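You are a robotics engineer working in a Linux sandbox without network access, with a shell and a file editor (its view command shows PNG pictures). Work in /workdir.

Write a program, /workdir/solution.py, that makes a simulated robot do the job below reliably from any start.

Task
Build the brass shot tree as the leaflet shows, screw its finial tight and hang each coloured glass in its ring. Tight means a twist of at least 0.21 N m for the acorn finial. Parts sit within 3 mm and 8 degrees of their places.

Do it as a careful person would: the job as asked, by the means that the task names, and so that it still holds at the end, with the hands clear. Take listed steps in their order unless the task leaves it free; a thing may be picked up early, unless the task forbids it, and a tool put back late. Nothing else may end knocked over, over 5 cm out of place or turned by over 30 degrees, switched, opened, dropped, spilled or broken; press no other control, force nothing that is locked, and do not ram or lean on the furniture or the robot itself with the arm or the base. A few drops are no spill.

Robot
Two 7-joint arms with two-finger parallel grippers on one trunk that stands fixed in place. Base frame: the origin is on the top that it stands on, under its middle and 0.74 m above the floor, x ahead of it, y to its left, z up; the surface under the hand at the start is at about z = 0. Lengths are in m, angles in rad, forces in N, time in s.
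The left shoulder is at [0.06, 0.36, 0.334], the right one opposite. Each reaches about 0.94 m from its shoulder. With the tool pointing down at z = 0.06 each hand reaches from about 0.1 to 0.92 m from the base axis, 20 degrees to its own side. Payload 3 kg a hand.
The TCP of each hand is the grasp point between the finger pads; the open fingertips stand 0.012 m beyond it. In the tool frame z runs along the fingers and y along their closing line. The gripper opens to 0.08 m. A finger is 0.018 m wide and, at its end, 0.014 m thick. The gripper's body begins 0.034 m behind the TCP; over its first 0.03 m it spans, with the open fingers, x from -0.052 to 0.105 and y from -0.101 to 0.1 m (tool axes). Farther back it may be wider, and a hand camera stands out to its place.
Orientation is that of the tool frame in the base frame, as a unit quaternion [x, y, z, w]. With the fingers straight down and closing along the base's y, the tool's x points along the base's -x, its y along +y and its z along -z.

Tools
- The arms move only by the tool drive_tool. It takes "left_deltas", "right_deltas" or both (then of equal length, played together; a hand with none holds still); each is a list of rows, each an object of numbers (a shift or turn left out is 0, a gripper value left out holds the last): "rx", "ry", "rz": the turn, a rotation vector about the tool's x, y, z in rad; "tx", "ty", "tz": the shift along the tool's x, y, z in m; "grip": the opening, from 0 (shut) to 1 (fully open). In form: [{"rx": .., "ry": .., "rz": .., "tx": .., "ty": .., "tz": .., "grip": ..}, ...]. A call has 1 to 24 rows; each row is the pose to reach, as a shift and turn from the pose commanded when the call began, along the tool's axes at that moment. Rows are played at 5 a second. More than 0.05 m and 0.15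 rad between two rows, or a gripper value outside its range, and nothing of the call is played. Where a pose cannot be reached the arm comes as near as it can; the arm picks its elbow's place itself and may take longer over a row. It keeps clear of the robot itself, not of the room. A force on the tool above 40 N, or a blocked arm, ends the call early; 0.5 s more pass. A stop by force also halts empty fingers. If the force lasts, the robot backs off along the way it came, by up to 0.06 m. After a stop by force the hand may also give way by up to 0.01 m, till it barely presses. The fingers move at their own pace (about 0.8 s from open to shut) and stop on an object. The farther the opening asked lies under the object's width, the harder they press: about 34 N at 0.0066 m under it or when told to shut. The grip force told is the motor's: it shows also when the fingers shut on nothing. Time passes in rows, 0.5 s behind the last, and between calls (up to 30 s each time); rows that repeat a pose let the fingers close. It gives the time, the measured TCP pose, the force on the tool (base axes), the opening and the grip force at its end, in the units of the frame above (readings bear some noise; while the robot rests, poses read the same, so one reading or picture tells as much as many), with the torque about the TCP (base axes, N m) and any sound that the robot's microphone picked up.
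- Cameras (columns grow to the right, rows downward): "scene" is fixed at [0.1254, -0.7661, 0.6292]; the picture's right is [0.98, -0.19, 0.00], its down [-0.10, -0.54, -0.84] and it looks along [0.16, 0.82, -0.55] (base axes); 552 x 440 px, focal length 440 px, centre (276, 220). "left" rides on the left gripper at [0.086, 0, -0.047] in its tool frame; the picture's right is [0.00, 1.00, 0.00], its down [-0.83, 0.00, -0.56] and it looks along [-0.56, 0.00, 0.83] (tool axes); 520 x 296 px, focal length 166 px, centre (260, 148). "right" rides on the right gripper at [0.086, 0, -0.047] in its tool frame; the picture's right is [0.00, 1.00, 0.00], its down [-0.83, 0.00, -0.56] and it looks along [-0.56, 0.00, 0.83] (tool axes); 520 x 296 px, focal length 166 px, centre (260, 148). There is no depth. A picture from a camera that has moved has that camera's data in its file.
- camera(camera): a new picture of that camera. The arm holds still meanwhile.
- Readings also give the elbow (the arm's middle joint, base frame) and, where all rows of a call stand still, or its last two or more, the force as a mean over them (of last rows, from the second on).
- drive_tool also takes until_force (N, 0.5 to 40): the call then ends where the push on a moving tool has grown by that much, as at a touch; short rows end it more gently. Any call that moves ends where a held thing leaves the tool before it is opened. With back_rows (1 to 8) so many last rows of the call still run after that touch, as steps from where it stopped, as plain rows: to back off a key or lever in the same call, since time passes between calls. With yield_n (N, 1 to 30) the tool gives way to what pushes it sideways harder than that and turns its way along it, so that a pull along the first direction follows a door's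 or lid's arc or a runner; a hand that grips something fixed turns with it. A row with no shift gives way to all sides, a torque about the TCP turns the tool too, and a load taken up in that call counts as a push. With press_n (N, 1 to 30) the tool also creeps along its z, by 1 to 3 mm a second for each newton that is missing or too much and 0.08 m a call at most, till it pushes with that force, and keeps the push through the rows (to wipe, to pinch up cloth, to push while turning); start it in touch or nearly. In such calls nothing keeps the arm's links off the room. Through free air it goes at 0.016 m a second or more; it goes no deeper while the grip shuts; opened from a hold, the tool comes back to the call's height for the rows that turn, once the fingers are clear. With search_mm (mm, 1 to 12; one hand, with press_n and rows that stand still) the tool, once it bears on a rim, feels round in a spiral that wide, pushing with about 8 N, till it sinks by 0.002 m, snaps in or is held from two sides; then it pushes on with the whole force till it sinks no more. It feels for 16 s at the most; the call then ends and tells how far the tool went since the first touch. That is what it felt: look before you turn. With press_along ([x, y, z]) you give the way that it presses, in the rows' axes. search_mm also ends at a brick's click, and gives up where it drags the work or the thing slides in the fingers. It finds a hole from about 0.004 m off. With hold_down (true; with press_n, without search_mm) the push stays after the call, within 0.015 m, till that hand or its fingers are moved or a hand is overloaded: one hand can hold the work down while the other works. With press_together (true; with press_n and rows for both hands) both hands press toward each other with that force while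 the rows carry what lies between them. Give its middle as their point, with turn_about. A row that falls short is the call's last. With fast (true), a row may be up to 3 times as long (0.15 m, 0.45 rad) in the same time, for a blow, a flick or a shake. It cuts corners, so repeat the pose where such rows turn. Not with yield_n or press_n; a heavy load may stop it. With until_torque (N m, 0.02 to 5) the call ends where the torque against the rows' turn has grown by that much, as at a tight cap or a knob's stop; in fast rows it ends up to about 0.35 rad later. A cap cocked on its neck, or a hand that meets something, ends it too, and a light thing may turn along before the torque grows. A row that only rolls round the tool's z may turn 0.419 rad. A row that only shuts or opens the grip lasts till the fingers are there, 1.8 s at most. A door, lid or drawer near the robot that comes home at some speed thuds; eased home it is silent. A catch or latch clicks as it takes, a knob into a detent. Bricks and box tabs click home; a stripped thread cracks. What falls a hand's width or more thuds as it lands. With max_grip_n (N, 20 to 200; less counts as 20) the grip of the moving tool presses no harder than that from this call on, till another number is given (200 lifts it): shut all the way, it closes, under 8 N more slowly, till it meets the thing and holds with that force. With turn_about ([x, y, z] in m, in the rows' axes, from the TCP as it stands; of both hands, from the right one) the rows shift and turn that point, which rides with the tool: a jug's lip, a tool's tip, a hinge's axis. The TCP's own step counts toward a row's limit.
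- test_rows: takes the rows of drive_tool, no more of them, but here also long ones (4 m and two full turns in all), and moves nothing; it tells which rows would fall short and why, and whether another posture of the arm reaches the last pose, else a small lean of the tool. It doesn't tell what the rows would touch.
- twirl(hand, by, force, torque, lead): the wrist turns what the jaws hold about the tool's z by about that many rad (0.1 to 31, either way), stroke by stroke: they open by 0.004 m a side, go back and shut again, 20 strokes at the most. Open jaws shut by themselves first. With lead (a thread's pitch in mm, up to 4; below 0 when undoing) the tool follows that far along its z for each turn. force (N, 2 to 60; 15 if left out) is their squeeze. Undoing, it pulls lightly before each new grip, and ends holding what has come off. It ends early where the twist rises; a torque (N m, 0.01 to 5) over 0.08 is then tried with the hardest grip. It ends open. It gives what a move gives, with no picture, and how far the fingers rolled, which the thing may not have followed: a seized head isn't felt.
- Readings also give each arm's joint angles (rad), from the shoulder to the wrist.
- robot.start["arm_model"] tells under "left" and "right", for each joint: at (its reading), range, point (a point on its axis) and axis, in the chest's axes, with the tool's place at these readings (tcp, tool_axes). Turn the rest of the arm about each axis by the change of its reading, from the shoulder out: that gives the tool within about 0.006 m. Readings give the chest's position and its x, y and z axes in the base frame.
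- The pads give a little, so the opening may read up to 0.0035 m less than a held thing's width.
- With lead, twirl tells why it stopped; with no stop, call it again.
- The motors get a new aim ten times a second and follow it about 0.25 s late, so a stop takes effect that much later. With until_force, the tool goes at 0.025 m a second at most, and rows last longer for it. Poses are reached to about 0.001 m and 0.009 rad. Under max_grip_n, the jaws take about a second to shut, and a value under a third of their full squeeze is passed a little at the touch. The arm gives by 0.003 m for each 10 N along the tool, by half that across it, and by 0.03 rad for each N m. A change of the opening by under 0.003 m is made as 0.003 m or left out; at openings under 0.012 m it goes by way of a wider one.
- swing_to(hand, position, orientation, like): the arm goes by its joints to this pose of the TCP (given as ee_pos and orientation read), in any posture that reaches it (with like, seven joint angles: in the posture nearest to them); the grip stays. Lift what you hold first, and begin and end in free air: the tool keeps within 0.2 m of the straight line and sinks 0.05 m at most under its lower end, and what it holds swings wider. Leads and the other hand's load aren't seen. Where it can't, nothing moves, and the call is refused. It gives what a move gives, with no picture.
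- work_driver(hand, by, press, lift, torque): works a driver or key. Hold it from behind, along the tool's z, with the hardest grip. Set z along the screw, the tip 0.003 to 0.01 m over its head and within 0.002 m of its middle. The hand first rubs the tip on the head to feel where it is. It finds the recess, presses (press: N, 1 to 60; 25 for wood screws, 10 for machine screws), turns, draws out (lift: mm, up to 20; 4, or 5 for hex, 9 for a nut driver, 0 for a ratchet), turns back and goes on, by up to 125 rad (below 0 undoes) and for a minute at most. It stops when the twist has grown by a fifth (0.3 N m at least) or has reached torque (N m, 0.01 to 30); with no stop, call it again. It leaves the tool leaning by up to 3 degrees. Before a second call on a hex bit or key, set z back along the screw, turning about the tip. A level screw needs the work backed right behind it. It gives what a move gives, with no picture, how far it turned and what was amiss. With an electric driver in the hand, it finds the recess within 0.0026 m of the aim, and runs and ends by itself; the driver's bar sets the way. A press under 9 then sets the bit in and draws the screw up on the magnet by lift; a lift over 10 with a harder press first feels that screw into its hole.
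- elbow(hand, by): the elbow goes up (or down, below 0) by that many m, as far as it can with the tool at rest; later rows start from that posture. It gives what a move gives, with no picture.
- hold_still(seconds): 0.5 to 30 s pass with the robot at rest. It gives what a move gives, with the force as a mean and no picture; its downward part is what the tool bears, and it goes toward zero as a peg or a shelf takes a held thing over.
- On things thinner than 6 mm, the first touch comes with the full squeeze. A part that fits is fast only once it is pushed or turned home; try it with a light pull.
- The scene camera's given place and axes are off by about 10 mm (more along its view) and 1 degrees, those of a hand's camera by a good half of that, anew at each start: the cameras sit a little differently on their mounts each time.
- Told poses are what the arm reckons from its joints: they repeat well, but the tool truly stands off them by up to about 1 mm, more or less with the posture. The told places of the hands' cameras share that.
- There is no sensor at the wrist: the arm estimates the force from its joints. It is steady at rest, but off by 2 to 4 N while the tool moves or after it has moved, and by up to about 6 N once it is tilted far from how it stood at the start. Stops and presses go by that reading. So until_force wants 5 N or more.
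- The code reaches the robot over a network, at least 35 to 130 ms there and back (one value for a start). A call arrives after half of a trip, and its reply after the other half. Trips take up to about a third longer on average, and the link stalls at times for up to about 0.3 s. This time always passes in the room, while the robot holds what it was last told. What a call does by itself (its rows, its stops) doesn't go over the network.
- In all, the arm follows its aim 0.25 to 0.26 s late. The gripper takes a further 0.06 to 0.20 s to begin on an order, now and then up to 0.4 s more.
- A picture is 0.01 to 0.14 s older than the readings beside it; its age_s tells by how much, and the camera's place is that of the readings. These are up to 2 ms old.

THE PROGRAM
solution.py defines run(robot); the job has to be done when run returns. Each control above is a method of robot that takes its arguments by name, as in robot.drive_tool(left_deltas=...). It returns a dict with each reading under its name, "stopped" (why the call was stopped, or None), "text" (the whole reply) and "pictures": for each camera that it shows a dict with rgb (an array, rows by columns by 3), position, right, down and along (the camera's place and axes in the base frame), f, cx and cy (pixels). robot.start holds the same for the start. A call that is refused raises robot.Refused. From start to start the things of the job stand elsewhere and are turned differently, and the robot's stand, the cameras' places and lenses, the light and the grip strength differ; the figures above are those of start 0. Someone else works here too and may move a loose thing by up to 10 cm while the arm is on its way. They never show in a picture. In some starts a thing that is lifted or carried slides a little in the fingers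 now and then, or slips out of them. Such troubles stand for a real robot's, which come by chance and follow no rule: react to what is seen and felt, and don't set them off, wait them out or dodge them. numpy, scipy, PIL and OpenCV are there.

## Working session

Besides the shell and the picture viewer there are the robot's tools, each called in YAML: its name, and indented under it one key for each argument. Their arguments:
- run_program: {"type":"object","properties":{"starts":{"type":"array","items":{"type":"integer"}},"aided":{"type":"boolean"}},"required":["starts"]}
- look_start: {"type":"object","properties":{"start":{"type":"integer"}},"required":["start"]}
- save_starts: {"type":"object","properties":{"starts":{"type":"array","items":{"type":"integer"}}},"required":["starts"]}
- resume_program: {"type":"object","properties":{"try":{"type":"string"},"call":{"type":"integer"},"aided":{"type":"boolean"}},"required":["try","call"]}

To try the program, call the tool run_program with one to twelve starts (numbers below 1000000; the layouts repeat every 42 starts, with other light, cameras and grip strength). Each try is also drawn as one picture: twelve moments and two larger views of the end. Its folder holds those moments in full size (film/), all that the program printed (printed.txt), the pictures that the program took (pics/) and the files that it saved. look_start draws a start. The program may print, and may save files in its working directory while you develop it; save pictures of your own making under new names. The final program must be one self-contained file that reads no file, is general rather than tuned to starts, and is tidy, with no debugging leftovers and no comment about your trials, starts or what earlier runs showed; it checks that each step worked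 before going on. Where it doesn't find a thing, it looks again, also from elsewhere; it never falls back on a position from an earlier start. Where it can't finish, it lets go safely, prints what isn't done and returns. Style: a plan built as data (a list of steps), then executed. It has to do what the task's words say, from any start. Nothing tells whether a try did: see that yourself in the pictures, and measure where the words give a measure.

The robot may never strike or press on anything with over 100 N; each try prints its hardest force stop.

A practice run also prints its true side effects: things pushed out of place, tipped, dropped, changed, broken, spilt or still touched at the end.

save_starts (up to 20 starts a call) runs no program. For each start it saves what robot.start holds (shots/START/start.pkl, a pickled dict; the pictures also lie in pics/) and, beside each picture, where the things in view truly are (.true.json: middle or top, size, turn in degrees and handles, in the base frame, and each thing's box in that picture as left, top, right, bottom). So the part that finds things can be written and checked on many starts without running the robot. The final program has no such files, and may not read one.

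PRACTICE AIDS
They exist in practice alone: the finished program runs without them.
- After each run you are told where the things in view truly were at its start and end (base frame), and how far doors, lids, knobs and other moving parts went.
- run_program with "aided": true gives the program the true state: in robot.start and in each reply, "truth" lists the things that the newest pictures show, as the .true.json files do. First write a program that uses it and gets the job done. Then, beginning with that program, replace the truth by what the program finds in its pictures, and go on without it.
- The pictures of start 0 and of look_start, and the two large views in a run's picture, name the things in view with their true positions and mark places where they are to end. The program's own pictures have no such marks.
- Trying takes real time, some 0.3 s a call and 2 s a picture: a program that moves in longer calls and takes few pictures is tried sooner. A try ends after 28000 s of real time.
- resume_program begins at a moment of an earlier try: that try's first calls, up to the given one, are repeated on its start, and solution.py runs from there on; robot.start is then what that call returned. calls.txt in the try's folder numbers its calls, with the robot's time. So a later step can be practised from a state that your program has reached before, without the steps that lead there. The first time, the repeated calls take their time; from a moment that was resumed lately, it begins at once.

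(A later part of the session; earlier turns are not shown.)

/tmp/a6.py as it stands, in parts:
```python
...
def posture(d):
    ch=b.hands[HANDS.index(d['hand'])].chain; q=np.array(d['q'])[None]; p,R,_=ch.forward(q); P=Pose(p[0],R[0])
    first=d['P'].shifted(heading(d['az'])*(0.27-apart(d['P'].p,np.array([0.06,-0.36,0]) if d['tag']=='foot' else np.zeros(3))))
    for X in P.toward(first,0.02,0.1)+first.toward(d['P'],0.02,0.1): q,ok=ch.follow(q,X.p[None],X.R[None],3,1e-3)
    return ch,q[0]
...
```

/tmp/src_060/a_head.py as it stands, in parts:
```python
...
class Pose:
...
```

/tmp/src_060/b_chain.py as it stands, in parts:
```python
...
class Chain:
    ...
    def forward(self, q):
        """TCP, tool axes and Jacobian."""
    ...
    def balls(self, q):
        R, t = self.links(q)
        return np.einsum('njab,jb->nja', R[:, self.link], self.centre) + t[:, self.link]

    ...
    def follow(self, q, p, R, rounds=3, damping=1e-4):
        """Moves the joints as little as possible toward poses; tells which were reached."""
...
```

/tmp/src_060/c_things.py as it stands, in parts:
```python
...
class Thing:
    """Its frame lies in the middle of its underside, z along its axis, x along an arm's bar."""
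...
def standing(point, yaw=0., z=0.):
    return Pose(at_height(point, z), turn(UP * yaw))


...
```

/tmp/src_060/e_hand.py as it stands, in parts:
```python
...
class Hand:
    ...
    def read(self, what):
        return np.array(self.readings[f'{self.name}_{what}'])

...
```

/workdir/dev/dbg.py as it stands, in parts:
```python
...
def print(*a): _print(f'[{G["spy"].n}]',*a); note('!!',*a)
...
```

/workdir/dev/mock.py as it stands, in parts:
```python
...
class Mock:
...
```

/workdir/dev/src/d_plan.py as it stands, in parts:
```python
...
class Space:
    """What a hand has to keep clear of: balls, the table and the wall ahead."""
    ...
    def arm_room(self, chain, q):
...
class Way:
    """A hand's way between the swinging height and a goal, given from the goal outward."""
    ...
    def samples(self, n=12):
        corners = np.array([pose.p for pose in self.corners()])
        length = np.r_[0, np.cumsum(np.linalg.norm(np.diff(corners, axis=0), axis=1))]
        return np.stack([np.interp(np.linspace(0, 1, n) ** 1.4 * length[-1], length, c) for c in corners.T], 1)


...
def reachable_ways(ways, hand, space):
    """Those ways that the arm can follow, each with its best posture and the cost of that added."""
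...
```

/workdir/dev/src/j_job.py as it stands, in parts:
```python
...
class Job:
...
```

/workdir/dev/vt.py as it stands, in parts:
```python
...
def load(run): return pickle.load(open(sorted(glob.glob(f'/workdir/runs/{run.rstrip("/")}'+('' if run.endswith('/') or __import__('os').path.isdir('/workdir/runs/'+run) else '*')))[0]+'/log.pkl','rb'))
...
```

run_program:
  starts: [222,233,244,255,266,277]

```text
start 222: the program ran to its end; ended at 989 s after 509 calls; force stops 0; side effects: none; picture: runs/066_start222/film.png
truly, at the start (base frame, m): tree stand middle [0.264, 0.012, 0.108], turned 2.0 degrees; long tree arm middle [0.463, 0.17, 0.009], turned 3.0 degrees; spacer sleeve middle [0.384, 0.109, 0.023], turned -166.0 degrees; green shooter glass middle [0.218, -0.278, 0.029], turned -173.0 degrees; green shooter glass middle [0.393, -0.137, 0.029], turned -98.0 degrees; medium tree arm middle [0.337, 0.253, 0.009], turned 4.0 degrees; spacer sleeve middle [0.303, -0.182, 0.023], turned 159.0 degrees; orange shooter glass middle [0.482, -0.281, 0.029], turned -21.0 degrees; orange shooter glass middle [0.118, -0.176, 0.029], turned 55.0 degrees; short tree arm middle [0.365, 0.379, 0.009], turned 15.0 degrees; blue shooter glass middle [0.273, -0.118, 0.029], turned -24.0 degrees; blue shooter glass middle [0.515, -0.029, 0.029], turned -83.0 degrees; acorn finial middle [0.393, -0.286, 0.012], turned 78.0 degrees; mist pump middle [0.36, -0.385, 0.057], turned -90.0 degrees; red dasher bottle middle [0.465, -0.375, 0.05], turned -90.0 degrees; pump holder middle [0.36, -0.385, 0.039], turned -90.0 degrees
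truly, at the end (base frame, m): tree stand middle [0.264, 0.011, 0.108], turned 1.0 degrees; long tree arm middle [0.265, 0.011, 0.067], turned 60.0 degrees; spacer sleeve middle [0.264, 0.011, 0.099], turned 135.0 degrees; green shooter glass middle [0.202, -0.099, 0.056], turned 7.0 degrees; green shooter glass middle [0.327, 0.121, 0.056], turned -51.0 degrees; medium tree arm middle [0.264, 0.011, 0.131], turned -58.0 degrees; spacer sleeve middle [0.265, 0.011, 0.163], turned 145.0 degrees; orange shooter glass middle [0.316, -0.072, 0.12], turned -153.0 degrees; orange shooter glass middle [0.213, 0.094, 0.12], turned 102.0 degrees; short tree arm middle [0.264, 0.011, 0.195], turned 179.0 degrees; blue shooter glass middle [0.333, 0.011, 0.184], turned 125.0 degrees; blue shooter glass middle [0.196, 0.011, 0.184], turned 172.0 degrees; acorn finial middle [0.264, 0.011, 0.225], turned 46.0 degrees; copper stirring spoon middle [0.237, -0.727, 0.021], turned -90.0 degrees; spoon holder middle [0.237, -0.72, 0.013], turned -90.0 degrees; slotted spoon middle [0.212, 0.627, 0.016], turned -90.0 degrees
thread the medium arm: the medium arm is not where it was
hang the blue glass: the blue glass sat badly in the fingers
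The tree is built, its finial is tight and the six glasses hang in their rings.

start 233: the program ran to its end; ended at 1005 s after 515 calls; force stops 0; side effects: none; picture: runs/066_start233/film.png
truly, at the start (base frame, m): tree stand middle [0.463, 0.121, 0.108], turned 11.0 degrees; long tree arm middle [0.38, 0.27, 0.009], turned -4.0 degrees; spacer sleeve middle [0.194, 0.274, 0.023], turned -29.0 degrees; green shooter glass middle [0.132, 0.164, 0.029], turned 78.0 degrees; green shooter glass middle [0.083, 0.072, 0.029], turned -151.0 degrees; medium tree arm middle [0.35, 0.355, 0.009], turned -4.0 degrees; spacer sleeve middle [0.19, 0.179, 0.023], turned 54.0 degrees; orange shooter glass middle [0.255, 0.087, 0.029], turned 7.0 degrees; orange shooter glass middle [0.309, -0.081, 0.029], turned 11.0 degrees; short tree arm middle [0.386, 0.46, 0.009], turned 11.0 degrees; blue shooter glass middle [0.297, 0.186, 0.029], turned -5.0 degrees; blue shooter glass middle [0.405, -0.011, 0.029], turned -5.0 degrees; acorn finial middle [0.334, 0.119, 0.012], turned -103.0 degrees; shot tree leaflet middle [0.669, -0.015, 0.133], turned -89.0 degrees; absinthe glass middle [0.42, 0.695, 0.053], turned -90.0 degrees; pewter saucer middle [0.31, 0.695, 0.007], turned -90.0 degrees
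truly, at the end (base frame, m): tree stand middle [0.463, 0.121, 0.108], turned 11.0 degrees; long tree arm middle [0.463, 0.121, 0.067], turned -107.0 degrees; spacer sleeve middle [0.463, 0.122, 0.163], turned -59.0 degrees; green shooter glass middle [0.5, 0.243, 0.056], turned -165.0 degrees; green shooter glass middle [0.425, 0.0, 0.056], turned 13.0 degrees; medium tree arm middle [0.463, 0.121, 0.131], turned -49.0 degrees; spacer sleeve middle [0.463, 0.121, 0.099], turned -14.0 degrees; orange shooter glass middle [0.527, 0.049, 0.12], turned -71.0 degrees; orange shooter glass middle [0.397, 0.195, 0.12], turned 68.0 degrees; short tree arm middle [0.463, 0.121, 0.195], turned 11.0 degrees; blue shooter glass middle [0.396, 0.109, 0.184], turned 52.0 degrees; blue shooter glass middle [0.53, 0.134, 0.184], turned 81.0 degrees; acorn finial middle [0.463, 0.121, 0.225], turned -171.0 degrees; absinthe glass middle [0.42, 0.695, 0.053], turned -90.0 degrees; copper stirring spoon middle [0.237, -0.627, 0.021], turned -90.0 degrees; spoon rack middle [0.185, 0.758, 0.008], turned -90.0 degrees
The tree is built, its finial is tight and the six glasses hang in their rings.

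start 244: the program ran to its end; ended at 1046 s after 551 calls; force stops 0; side effects: none; picture: runs/066_start244/film.png
truly, at the start (base frame, m): tree stand middle [0.314, 0.228, 0.108], turned -99.0 degrees; long tree arm middle [0.366, 0.375, 0.009], turned -5.0 degrees; spacer sleeve middle [0.199, 0.305, 0.023], turned 170.0 degrees; green shooter glass middle [0.455, -0.035, 0.029], turned 105.0 degrees; green shooter glass middle [0.257, -0.073, 0.029], turned 85.0 degrees; medium tree arm middle [0.381, 0.463, 0.009], turned 0.0 degrees; spacer sleeve middle [0.174, 0.097, 0.023], turned -81.0 degrees; orange shooter glass middle [0.484, 0.108, 0.029], turned 144.0 degrees; orange shooter glass middle [0.35, -0.088, 0.029], turned -51.0 degrees; short tree arm middle [0.252, 0.559, 0.009], turned -164.0 degrees; blue shooter glass middle [0.315, 0.008, 0.029], turned -134.0 degrees; blue shooter glass middle [0.046, 0.15, 0.029], turned -105.0 degrees; acorn finial middle [0.487, 0.265, 0.012], turned 174.0 degrees; shot tree leaflet middle [0.649, 0.065, 0.133], turned -95.0 degrees; absinthe glass middle [0.42, 0.795, 0.053], turned -90.0 degrees; red dasher bottle middle [0.465, -0.175, 0.05], turned -90.0 degrees
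truly, at the end (base frame, m): tree stand middle [0.314, 0.228, 0.108], turned -99.0 degrees; long tree arm middle [0.314, 0.228, 0.067], turned 21.0 degrees; spacer sleeve middle [0.313, 0.229, 0.163], turned 18.0 degrees; green shooter glass middle [0.432, 0.274, 0.056], turned -143.0 degrees; green shooter glass middle [0.195, 0.182, 0.056], turned -12.0 degrees; medium tree arm middle [0.313, 0.228, 0.131], turned -100.0 degrees; spacer sleeve middle [0.314, 0.228, 0.099], turned -72.0 degrees; orange shooter glass middle [0.331, 0.324, 0.12], turned -135.0 degrees; orange shooter glass middle [0.296, 0.132, 0.12], turned 104.0 degrees; short tree arm middle [0.314, 0.228, 0.195], turned 140.0 degrees; blue shooter glass middle [0.263, 0.271, 0.184], turned -99.0 degrees; blue shooter glass middle [0.366, 0.183, 0.184], turned -130.0 degrees; acorn finial middle [0.314, 0.228, 0.225], turned -1.0 degrees; absinthe glass middle [0.42, 0.795, 0.053], turned -90.0 degrees; pewter saucer middle [0.31, 0.795, 0.007], turned -90.0 degrees; absinthe glass middle [0.42, 0.895, 0.053], turned -90.0 degrees
thread the short arm: the short arm slipped out of the left hand
The tree is built, its finial is tight and the six glasses hang in their rings.

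start 255: the program ran to its end; ended at 990 s after 503 calls; force stops 0; side effects: none; picture: runs/066_start255/film.png
truly, at the start (base frame, m): tree stand middle [0.279, -0.005, 0.108], turned -84.0 degrees; long tree arm middle [0.379, 0.133, 0.009], turned -2.0 degrees; spacer sleeve middle [0.056, 0.06, 0.023], turned 155.0 degrees; green shooter glass middle [0.453, 0.02, 0.029], turned -34.0 degrees; green shooter glass middle [0.459, -0.158, 0.029], turned 46.0 degrees; medium tree arm middle [0.335, 0.205, 0.009], turned 0.0 degrees; spacer sleeve middle [0.363, -0.126, 0.023], turned -109.0 degrees; orange shooter glass middle [0.376, -0.305, 0.029], turned -46.0 degrees; orange shooter glass middle [0.321, -0.186, 0.029], turned -157.0 degrees; short tree arm middle [0.349, 0.344, 0.009], turned 139.0 degrees; blue shooter glass middle [0.46, -0.262, 0.029], turned 106.0 degrees; blue shooter glass middle [0.111, -0.136, 0.029], turned 131.0 degrees; acorn finial middle [0.151, 0.05, 0.012], turned 57.0 degrees; shot tree leaflet middle [0.624, -0.16, 0.133], turned -90.0 degrees; red dasher bottle middle [0.415, -0.425, 0.05], turned -90.0 degrees; absinthe glass middle [0.37, 0.545, 0.053], turned -90.0 degrees
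truly, at the end (base frame, m): tree stand middle [0.279, -0.005, 0.108], turned -84.0 degrees; long tree arm middle [0.279, -0.005, 0.067], turned -24.0 degrees; spacer sleeve middle [0.279, -0.005, 0.163], turned 26.0 degrees; green shooter glass middle [0.394, -0.057, 0.056], turned -105.0 degrees; green shooter glass middle [0.163, 0.047, 0.056], turned -113.0 degrees; medium tree arm middle [0.279, -0.005, 0.131], turned -144.0 degrees; spacer sleeve middle [0.278, -0.005, 0.099], turned -108.0 degrees; orange shooter glass middle [0.199, -0.061, 0.12], turned 49.0 degrees; orange shooter glass middle [0.357, 0.052, 0.12], turned -32.0 degrees; short tree arm middle [0.279, -0.005, 0.195], turned 96.0 degrees; blue shooter glass middle [0.286, -0.074, 0.184], turned 141.0 degrees; blue shooter glass middle [0.272, 0.063, 0.184], turned -28.0 degrees; acorn finial middle [0.279, -0.005, 0.225], turned -38.0 degrees; copper stirring spoon middle [0.187, -0.777, 0.021], turned -90.0 degrees; bar board middle [0.33, -0.78, 0.022], turned -90.0 degrees; spoon holder middle [0.187, -0.77, 0.013], turned -90.0 degrees
thread the long arm: the right arm fell short
The tree is built, its finial is tight and the six glasses hang in their rings.

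start 266: the program ran to its end; ended at 1026 s after 540 calls; force stops 0; side effects: none; picture: runs/066_start266/film.png
truly, at the start (base frame, m): tree stand middle [0.356, -0.001, 0.108], turned 173.0 degrees; long tree arm middle [0.329, 0.164, 0.009], turned -1.0 degrees; spacer sleeve middle [0.19, 0.099, 0.023], turned 29.0 degrees; green shooter glass middle [0.526, -0.123, 0.029], turned -75.0 degrees; green shooter glass middle [0.118, -0.2, 0.029], turned 101.0 degrees; medium tree arm middle [0.296, 0.246, 0.009], turned -2.0 degrees; spacer sleeve middle [0.186, -0.153, 0.023], turned 25.0 degrees; orange shooter glass middle [0.394, -0.251, 0.029], turned -7.0 degrees; orange shooter glass middle [0.123, -0.122, 0.029], turned -176.0 degrees; short tree arm middle [0.307, 0.404, 0.009], turned -23.0 degrees; blue shooter glass middle [0.359, -0.163, 0.029], turned 34.0 degrees; blue shooter glass middle [0.53, -0.207, 0.029], turned -150.0 degrees; acorn finial middle [0.481, -0.052, 0.012], turned 179.0 degrees; shot tree leaflet middle [0.674, -0.11, 0.133], turned -90.0 degrees; red dasher bottle middle [0.465, -0.375, 0.05], turned -90.0 degrees; mist pump middle [0.36, -0.385, 0.057], turned -90.0 degrees
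truly, at the end (base frame, m): tree stand middle [0.356, -0.001, 0.108], turned 173.0 degrees; long tree arm middle [0.356, -0.001, 0.067], turned -125.0 degrees; spacer sleeve middle [0.357, -0.001, 0.099], turned -18.0 degrees; green shooter glass middle [0.428, 0.103, 0.056], turned -139.0 degrees; green shooter glass middle [0.283, -0.105, 0.056], turned -98.0 degrees; medium tree arm middle [0.356, -0.001, 0.131], turned -64.0 degrees; spacer sleeve middle [0.356, -0.001, 0.163], turned -41.0 degrees; orange shooter glass middle [0.314, 0.088, 0.12], turned 34.0 degrees; orange shooter glass middle [0.398, -0.089, 0.12], turned 118.0 degrees; short tree arm middle [0.356, -0.001, 0.195], turned -4.0 degrees; blue shooter glass middle [0.287, 0.004, 0.184], turned -106.0 degrees; blue shooter glass middle [0.424, -0.005, 0.184], turned -125.0 degrees; acorn finial middle [0.356, -0.001, 0.225], turned 19.0 degrees; copper stirring spoon middle [0.237, -0.727, 0.021], turned -90.0 degrees; absinthe glass middle [0.42, 0.695, 0.053], turned -90.0 degrees; spoon holder middle [0.237, -0.72, 0.013], turned -90.0 degrees
hang the green glass: the green glass sat badly in the fingers
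The tree is built, its finial is tight and the six glasses hang in their rings.

start 277: the program ran to its end; ended at 1044 s after 557 calls; force stops 0; side effects: none; picture: runs/066_start277/film.png
truly, at the start (base frame, m): tree stand middle [0.346, 0.057, 0.108], turned -93.0 degrees; long tree arm middle [0.375, 0.18, 0.009], turned 0.0 degrees; spacer sleeve middle [0.395, -0.14, 0.023], turned -58.0 degrees; green shooter glass middle [0.478, -0.124, 0.029], turned 122.0 degrees; green shooter glass middle [0.136, -0.189, 0.029], turned 101.0 degrees; medium tree arm middle [0.403, 0.256, 0.009], turned -6.0 degrees; spacer sleeve middle [0.154, 0.175, 0.023], turned -137.0 degrees; orange shooter glass middle [0.323, -0.278, 0.029], turned -108.0 degrees; orange shooter glass middle [0.302, -0.081, 0.029], turned -103.0 degrees; short tree arm middle [0.31, 0.386, 0.009], turned -141.0 degrees; blue shooter glass middle [0.183, 0.106, 0.029], turned 141.0 degrees; blue shooter glass middle [0.107, 0.014, 0.029], turned -5.0 degrees; acorn finial middle [0.249, -0.221, 0.012], turned 95.0 degrees; shot tree leaflet middle [0.652, -0.057, 0.133], turned -87.0 degrees; red dasher bottle middle [0.465, -0.375, 0.05], turned -90.0 degrees; mist pump middle [0.36, -0.385, 0.057], turned -90.0 degrees
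truly, at the end (base frame, m): tree stand middle [0.346, 0.056, 0.108], turned -93.0 degrees; long tree arm middle [0.347, 0.056, 0.067], turned -155.0 degrees; spacer sleeve middle [0.347, 0.057, 0.099], turned 24.0 degrees; green shooter glass middle [0.461, 0.11, 0.056], turned 73.0 degrees; green shooter glass middle [0.232, 0.002, 0.056], turned -52.0 degrees; medium tree arm middle [0.346, 0.056, 0.131], turned 86.0 degrees; spacer sleeve middle [0.346, 0.057, 0.163], turned -127.0 degrees; orange shooter glass middle [0.339, -0.041, 0.12], turned 22.0 degrees; orange shooter glass middle [0.353, 0.153, 0.12], turned 42.0 degrees; short tree arm middle [0.346, 0.056, 0.195], turned 145.0 degrees; blue shooter glass middle [0.29, 0.095, 0.184], turned -103.0 degrees; blue shooter glass middle [0.403, 0.017, 0.184], turned -143.0 degrees; acorn finial middle [0.346, 0.056, 0.225], turned 10.0 degrees; copper stirring spoon middle [0.237, -0.727, 0.021], turned -90.0 degrees; absinthe glass middle [0.42, 0.695, 0.053], turned -90.0 degrees; spoon holder middle [0.237, -0.72, 0.013], turned -90.0 degrees
thread the sleeve: the right arm fell short
thread the short arm: the short arm is not where it was
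hang the green glass: the left arm met something
The tree is built, its finial is tight and the six glasses hang in their rings.
```

```bash
cd /workdir; cmp solution.py dev/final_066.py && echo same; cd runs/066_start277; python - <<'EOF'
import json,glob
for f in sorted(glob.glob('pics/*.json'),key=lambda s:int(s.split('/')[-1].split('_')[0])):
    n=int(f.split('/')[-1].split('_')[0])
    if 395<n<490: print(f[5:-5],[round(x,2) for x in json.load(open(f))['position']],end='; ')
EOF
echo; awk '$1>340 && $1<440{printf "%s:%d:%s ",$1,$2,substr($4,1,2)}' calls.txt; grep -h -c "leant on" ../05[0-4]*/log.txt | tr '\n' ' '; grep -h -E "leant on|blocked" ../05[0-4]*/log.txt | cut -c1-330 | head -5
```

```text
same
402_right [0.26, 0.07, 0.29]; 411_left [0.52, -0.05, 0.17]; 413_left [0.52, -0.05, 0.1]; 424_left [0.54, 0.15, 0.4]; 426_left [0.54, 0.15, 0.17]; 435_left [0.55, 0.12, 0.4]; 437_left [0.54, 0.12, 0.17]; 444_left [0.55, 0.13, 0.17]; 454_right [0.4, 0.25, 0.17]; 456_right [0.4, 0.25, 0.1]; 466_right [0.15, -0.03, 0.4]; 468_right [0.15, -0.03, 0.17]; 475_right [0.15, -0.04, 0.17]; 485_left [0.31, -0.06, 0.22]; 487_left [0.31, -0.06, 0.15]; 
341:539:ca 342:542:sw 343:542:ca 344:547:sw 345:550:sw 346:552:sw 347:554:sw 348:554:te 349:556:dr 350:557:dr 351:557:ca 352:559:dr 353:560:dr 354:561:dr 355:626:tw 356:689:tw 357:689:dr 358:741:tw 359:753:tw 360:754:dr 361:754:ca 362:755:dr 363:762:sw 364:765:sw 365:768:sw 366:770:sw 367:770:te 368:772:dr 369:774:dr 370:774:ca 371:778:dr 372:778:ca 373:779:dr 374:779:dr 375:781:dr 376:782:dr 377:783:dr 378:785:dr 379:787:sw 380:789:sw 381:789:te 382:789:ca 383:792:dr 384:792:ca 385:793:dr 386:794:dr 387:795:dr 388:798:dr 389:801:dr 390:804:sw 391:807:sw 392:807:te 393:807:ca 394:809:dr 395:809:ca 396:811:dr 397:811:dr 398:812:dr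 399:816:dr 400:817:dr 401:818:dr 402:818:ca 403:820:dr 404:828:sw 405:830:sw 406:833:sw 407:836:sw 408:836:te 409:838:dr 410:840:dr 411:840:ca 412:843:dr 413:844:ca 414:844:dr 415:845:dr 416:847:dr 417:848:dr 418:849:dr 419:851:dr 420:853:sw 421:855:sw 422:855:te 423:855:ca 424:857:dr 425:857:ca 426:858:dr 427:859:dr 428:860:dr 429:864:dr 430:865:dr 431:866:dr 432:866:ca 433:868:dr 434:873:sw 435:876:sw 436:878:sw 437:880:sw 438:880:te 439:881:dr 0 0 0 0 0 0 0 0 0 0 0 0 0 0 0 0 0 0 0 0 0 0 0 0 0 0 0 
```

```bash
cd /workdir; cat > solution.py <<'EOF'
def run(robot):
    print('\n'.join(l for l in robot.start.get('text','').split('\n') if not l.startswith(('right_','chest')))[:1500])
    for c in ('scene','left'):
        robot.camera(camera=c)
EOF
```

```text
(no output)
```

resume_program:
  try: "066_start277"
  call: 388

```text
start 277: the program ran to its end; ended at 799 s after 2 calls; force stops 0; side effects: tr shot00 is still touched; tr finial is still touched; picture: runs/067_start277/film.png
truly, at the start (base frame, m): tree stand middle [0.346, 0.057, 0.108], turned -93.0 degrees; long tree arm middle [0.375, 0.18, 0.009], turned 0.0 degrees; spacer sleeve middle [0.395, -0.14, 0.023], turned -58.0 degrees; green shooter glass middle [0.478, -0.124, 0.029], turned 122.0 degrees; green shooter glass middle [0.136, -0.189, 0.029], turned 101.0 degrees; medium tree arm middle [0.403, 0.256, 0.009], turned -6.0 degrees; spacer sleeve middle [0.154, 0.175, 0.023], turned -137.0 degrees; orange shooter glass middle [0.323, -0.278, 0.029], turned -108.0 degrees; orange shooter glass middle [0.302, -0.081, 0.029], turned -103.0 degrees; short tree arm middle [0.31, 0.386, 0.009], turned -141.0 degrees; blue shooter glass middle [0.183, 0.106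, 0.029], turned 141.0 degrees; blue shooter glass middle [0.107, 0.014, 0.029], turned -5.0 degrees; acorn finial middle [0.249, -0.221, 0.012], turned 95.0 degrees; shot tree leaflet middle [0.652, -0.057, 0.133], turned -87.0 degrees; red dasher bottle middle [0.465, -0.375, 0.05], turned -90.0 degrees; mist pump middle [0.36, -0.385, 0.057], turned -90.0 degrees
truly, at the end (base frame, m): tree stand middle [0.346, 0.056, 0.108], turned -93.0 degrees; long tree arm middle [0.347, 0.056, 0.067], turned -155.0 degrees; spacer sleeve middle [0.347, 0.057, 0.099], turned 24.0 degrees; green shooter glass middle [0.462, 0.11, 0.063], turned 88.0 degrees; green shooter glass middle [0.361, 0.32, 0.029], turned 42.0 degrees; medium tree arm middle [0.346, 0.056, 0.131], turned 86.0 degrees; spacer sleeve middle [0.346, 0.057, 0.163], turned -127.0 degrees; orange shooter glass middle [0.323, -0.278, 0.029], turned -108.0 degrees; orange shooter glass middle [0.302, -0.081, 0.029], turned -103.0 degrees; short tree arm middle [0.346, 0.056, 0.195], turned 145.0 degrees; blue shooter glass middle [0.183, 0.106, 0.029], turned 141.0 degrees; blue shooter glass middle [0.479, 0.38, 0.029], turned -64.0 degrees; shot tree leaflet middle [0.652, -0.057, 0.133], turned -87.0 degrees; copper stirring spoon middle [0.237, -0.727, 0.021], turned -90.0 degrees; spoon holder middle [0.237, -0.72, 0.013], turned -90.0 degrees; bar board middle [0.38, -0.73, 0.022], turned -90.0 degrees
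clock: 798.6
left_ee_pos: [0.462, 0.1097, 0.0823]
left_orientation: [0.976, 0.217, 0.003, 0.001]
left_contact_force: [-1.6, -0.2, 0.0]
left_torque: [-0.08, 0.04, 0.09]
left_finger_gap: 0.0477
left_finger_force: 42.1
left_joint angles: [-1.656, -0.443, 2.309, 2.44, 0.723, 0.496, -2.658]
left_elbow: [0.1371, 0.18, 0.596]
left joints allow a turn about the tool's z of: [1.222, -5.061]
the left forearm leant on something, up to 18 N
```

```bash
cd /workdir; cp dev/final_066.py solution.py; d=$(ls -d runs/*start277 | tail -1); python - <<EOF
import cv2,glob,numpy as np
f=sorted(glob.glob('$d/pics/*.png')); print(f)
a=cv2.imread([x for x in f if 'scene' in x][-1]); b=cv2.imread([x for x in f if 'left' in x][-1])
im=np.zeros((440,1072,3),np.uint8); im[:,:552]=a; im[:296,552:]=b; cv2.imwrite('/workdir/v/a.png',im)
EOF
```

```text
['runs/067_start277/pics/432_scene.png', 'runs/067_start277/pics/433_left.png']
```

View /workdir/v/a.png

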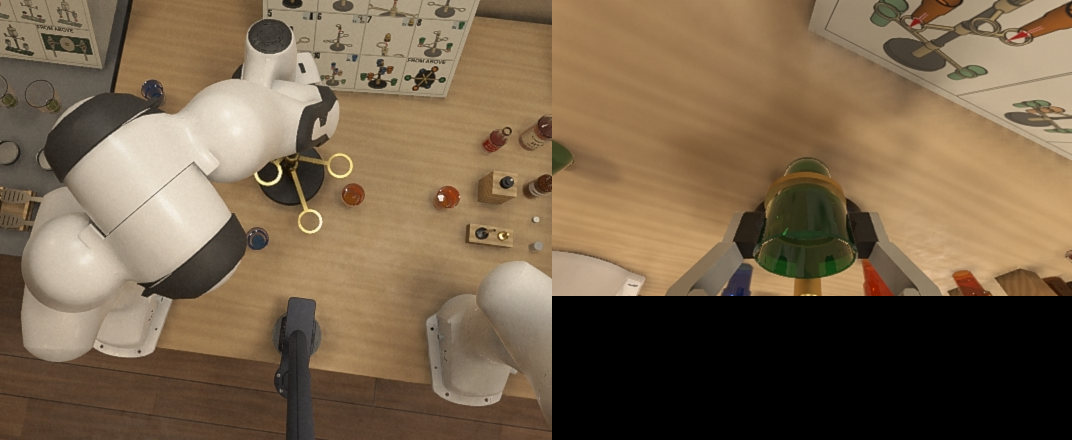

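```bash
cd /workdir/dev; cat src/b_chain.py | sed -n 1,200p | grep -v '^$' | head -120; cat > /tmp/m6.py <<'EOF'
import sys; sys.argv=['x']
src=open('/workdir/dev/mock.py').read().split("if __name__")[0]; exec(src)
m=Mock(25); job=Job(m); h=job.bench.hands[0]; ch=h.chain
q=np.array([[-1.656, -0.443, 2.309, 2.44, 0.723, 0.496, -2.658]])
print(ch.forward(q)[0]); f=Thing('finial',standing([0.346,0.056,0],0,0.204)); sp=Space(f.balls(),9)
print('room',sp.arm_room(ch,q)); B=ch.balls(q)[0]; d=np.array([cKDTree(f.balls()[:,:3]).query(c)[0] for c in B])-ch.radius; k=np.argsort(d)[:4]; print(k,d[k].round(3),B[k].round(3),ch.radius[k])
R=Rotation.from_quat([0.976, 0.217, 0.003, 0.001]).as_matrix(); w=Way(Pose(np.array([0.462,0.1097,0.08]),R),gap=0.064)
r=reachable_ways([w],h,sp)[0]; print(r.cost,r.posture.round(2)); qq=r.posture[None]
for p in w.samples()[::-1]: qq,_=ch.follow(qq,p[None],R[None],8)
print(qq.round(2),sp.arm_room(ch,qq))
EOF
python /tmp/m6.py
```

```text
# ---------------------------------------------------------------- kinematics
class Chain:
    """One arm's kinematics and bulk, for many postures at once."""
    REST = np.array([0., -0.2, 0., 2.2, 0., 1.2, -0.7])
    WEIGHT = np.array([0.2, 0.3, 0.6, 0.3, 0.4, 0.3, 0.08])
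    SHOULDER_BALLS = 8
    def __init__(self, model, chest):
        self.at = np.array(model['at'])
        self.low, self.high = np.array(model['range']).T
        self.point = np.array(model['point']) + chest
        self.axis = unit(np.array(model['axis']))
        self.tool = Pose(np.array(model['tcp']) + chest, turn(rotvec(np.array(model['tool_axes']).T)))
        self.cross = np.array([np.cross(np.eye(3), a) for a in self.axis])
        self.shoulder, _, upper, elbow, wrist, _, flange = self.point
        along = self.axis[4] * np.sign(self.axis[4] @ (wrist - elbow))
        z = self.tool.R[:, 2]
        head = flange - 0.107 * z
        side = unit(np.cross(z, head - wrist)) * np.sign(self.shoulder[1])    # the arms mirror each other
        housing = [(-0.075, 0.), (-0.04, 0.), (0., 0.), (0.04, 0.), (0.075, 0.), (-0.035, -0.07), (0.035, -0.07)]
        bulk = [*((0, self.shoulder + out * self.axis[1] + up * UP, 0.058) for out, up in housing),
                (1, (self.shoulder + upper) / 2, 0.065), (2, upper, 0.065),
                (2, elbow + 0.055 * self.axis[3], 0.062), (3, elbow - 0.055 * self.axis[3], 0.062),
                (3, wrist - 0.31 * along, 0.064), (4, wrist - 0.24 * along, 0.066),
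                (4, wrist - 0.18 * along + 0.05 * side, 0.06), (4, wrist - 0.11 * along + 0.085 * side, 0.044),
                (4, wrist - 0.055 * along + 0.085 * side, 0.046), (4, wrist + 0.085 * side, 0.056),
                (4, wrist + 0.035 * side, 0.056), (5, wrist, 0.054), (5, (wrist + head) / 2, 0.054),
                (5, head, 0.052), (5, head - 0.045 * z, 0.05), (5, head + 0.04 * z, 0.048)]
        self.link, self.centre, self.radius = (np.array(column) for column in zip(*bulk))
    def links(self, q):
        R, t, frames = np.eye(3), np.zeros((len(q), 3)), []
        for angle, K, point in zip((q - self.at).T[:, :, None, None], self.cross, self.point):
            turned = R @ (np.eye(3) + np.sin(angle) * K + (1 - np.cos(angle)) * (K @ K))
            R, t = turned, t + (R - turned) @ point
            frames.append((R, t))
        return tuple(np.stack(column, 1) for column in zip(*frames))
    def forward(self, q):
        """TCP, tool axes and Jacobian."""
        R, t = self.links(q)
        tcp = R[:, 6] @ self.tool.p + t[:, 6]
        axis = np.einsum('njab,jb->nja', R, self.axis)
        point = np.einsum('njab,jb->nja', R, self.point) + t
        jacobian = np.concatenate([np.cross(axis, tcp[:, None] - point), axis], 2)
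        return tcp, R[:, 6] @ self.tool.R, jacobian.transpose(0, 2, 1)
    def balls(self, q):
        R, t = self.links(q)
        return np.einsum('njab,jb->nja', R[:, self.link], self.centre) + t[:, self.link]
    def bulk(self, posture):
        return np.column_stack([self.balls(posture[None])[0], self.radius])
    def follow(self, q, p, R, rounds=3, damping=1e-4):
        """Moves the joints as little as possible toward poses; tells which were reached."""
        for k in range(rounds + 1):
            tcp, axes, J = self.forward(q)
            error = np.concatenate([p - tcp, rotvec(R @ axes.transpose(0, 2, 1))], 1)
            if k < rounds:
                Jt = J.transpose(0, 2, 1)
                step = (Jt @ np.linalg.solve(J @ Jt + damping * np.eye(6), error[..., None]))[..., 0]
                step /= np.maximum(1, np.abs(step).max(1, keepdims=True) / 0.5)
                q = np.clip(q + step, self.low, self.high)
        return q, np.abs(error).max(1) < 2e-3
    def seeds(self, p, R):
        """Eight postures for each pose from which to solve."""
        azimuth = bearing(p - self.shoulder)
        sense = self.axis[0, 2]
        roll = sense * wrap(azimuth - bearing(R[:, :, 1]) + np.pi / 2)
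        q = np.tile(self.REST, (len(p), 8, 1))
        q[:, :, 2] = [0, 0, 0.5, -0.5, 1., -1., 0.3, -0.3]
        q[:, :, 4] = [0, 0, 0, 0, 0, 0, 1.3, -1.3]
        q[:, :, 0] = sense * azimuth[:, None] - 0.9 * q[:, :, 2]
        q[:, :, 6] = self.REST[6] + wrap(roll - self.REST[6])[:, None]
        q[:, 1, 6] = 2 * self.REST[6] - q[:, 1, 6]
        return np.clip(q, self.low + 0.1, self.high - 0.1)
    def strain(self, q):
        """How awkward postures are."""
        margin = np.minimum(q - self.low, self.high - q).min(-1)
        return (q - self.REST) ** 2 @ self.WEIGHT + 40 * np.maximum(0.22 - margin, 0) + 99 * (margin < 0.04)
[[0.4623496  0.10933876 0.0830327 ]]
room [-0.00147185]
[17 16 18 19] [-0.     0.     0.023  0.044] [[0.371 0.079 0.289]
 [0.369 0.029 0.29 ]
 [0.373 0.114 0.289]
 [0.417 0.112 0.29 ]] [0.056 0.056 0.054 0.054]
1.5762467646074578 [-0.5  -0.43  0.96  2.27  0.38  1.15 -2.45]
[[-0.37  0.46  0.83  2.44 -0.75  0.5  -1.62]] [0.025]
```

```bash
cd /workdir; ls; cmp solution.py dev/final_066.py && echo same; wc -l solution.py; ls runs | tail -5; wc -l dev/src/*
```

```text
__pycache__
dev
pics
runs
shots
solution.py
start0
v
same
2284 solution.py
066_start244
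066_start255
066_start266
066_start277
067_start277
   104 dev/src/a_head.py
    87 dev/src/b_chain.py
   133 dev/src/c_things.py
   215 dev/src/d_plan.py
   179 dev/src/e_hand.py
   108 dev/src/f1_edges.py
   107 dev/src/f2_view.py
    84 dev/src/f3_fit.py
   199 dev/src/f4_find.py
   120 dev/src/g_grasp.py
   201 dev/src/h_bench.py
   229 dev/src/i_eyes.py
   518 dev/src/j_job.py
  2284 total
```

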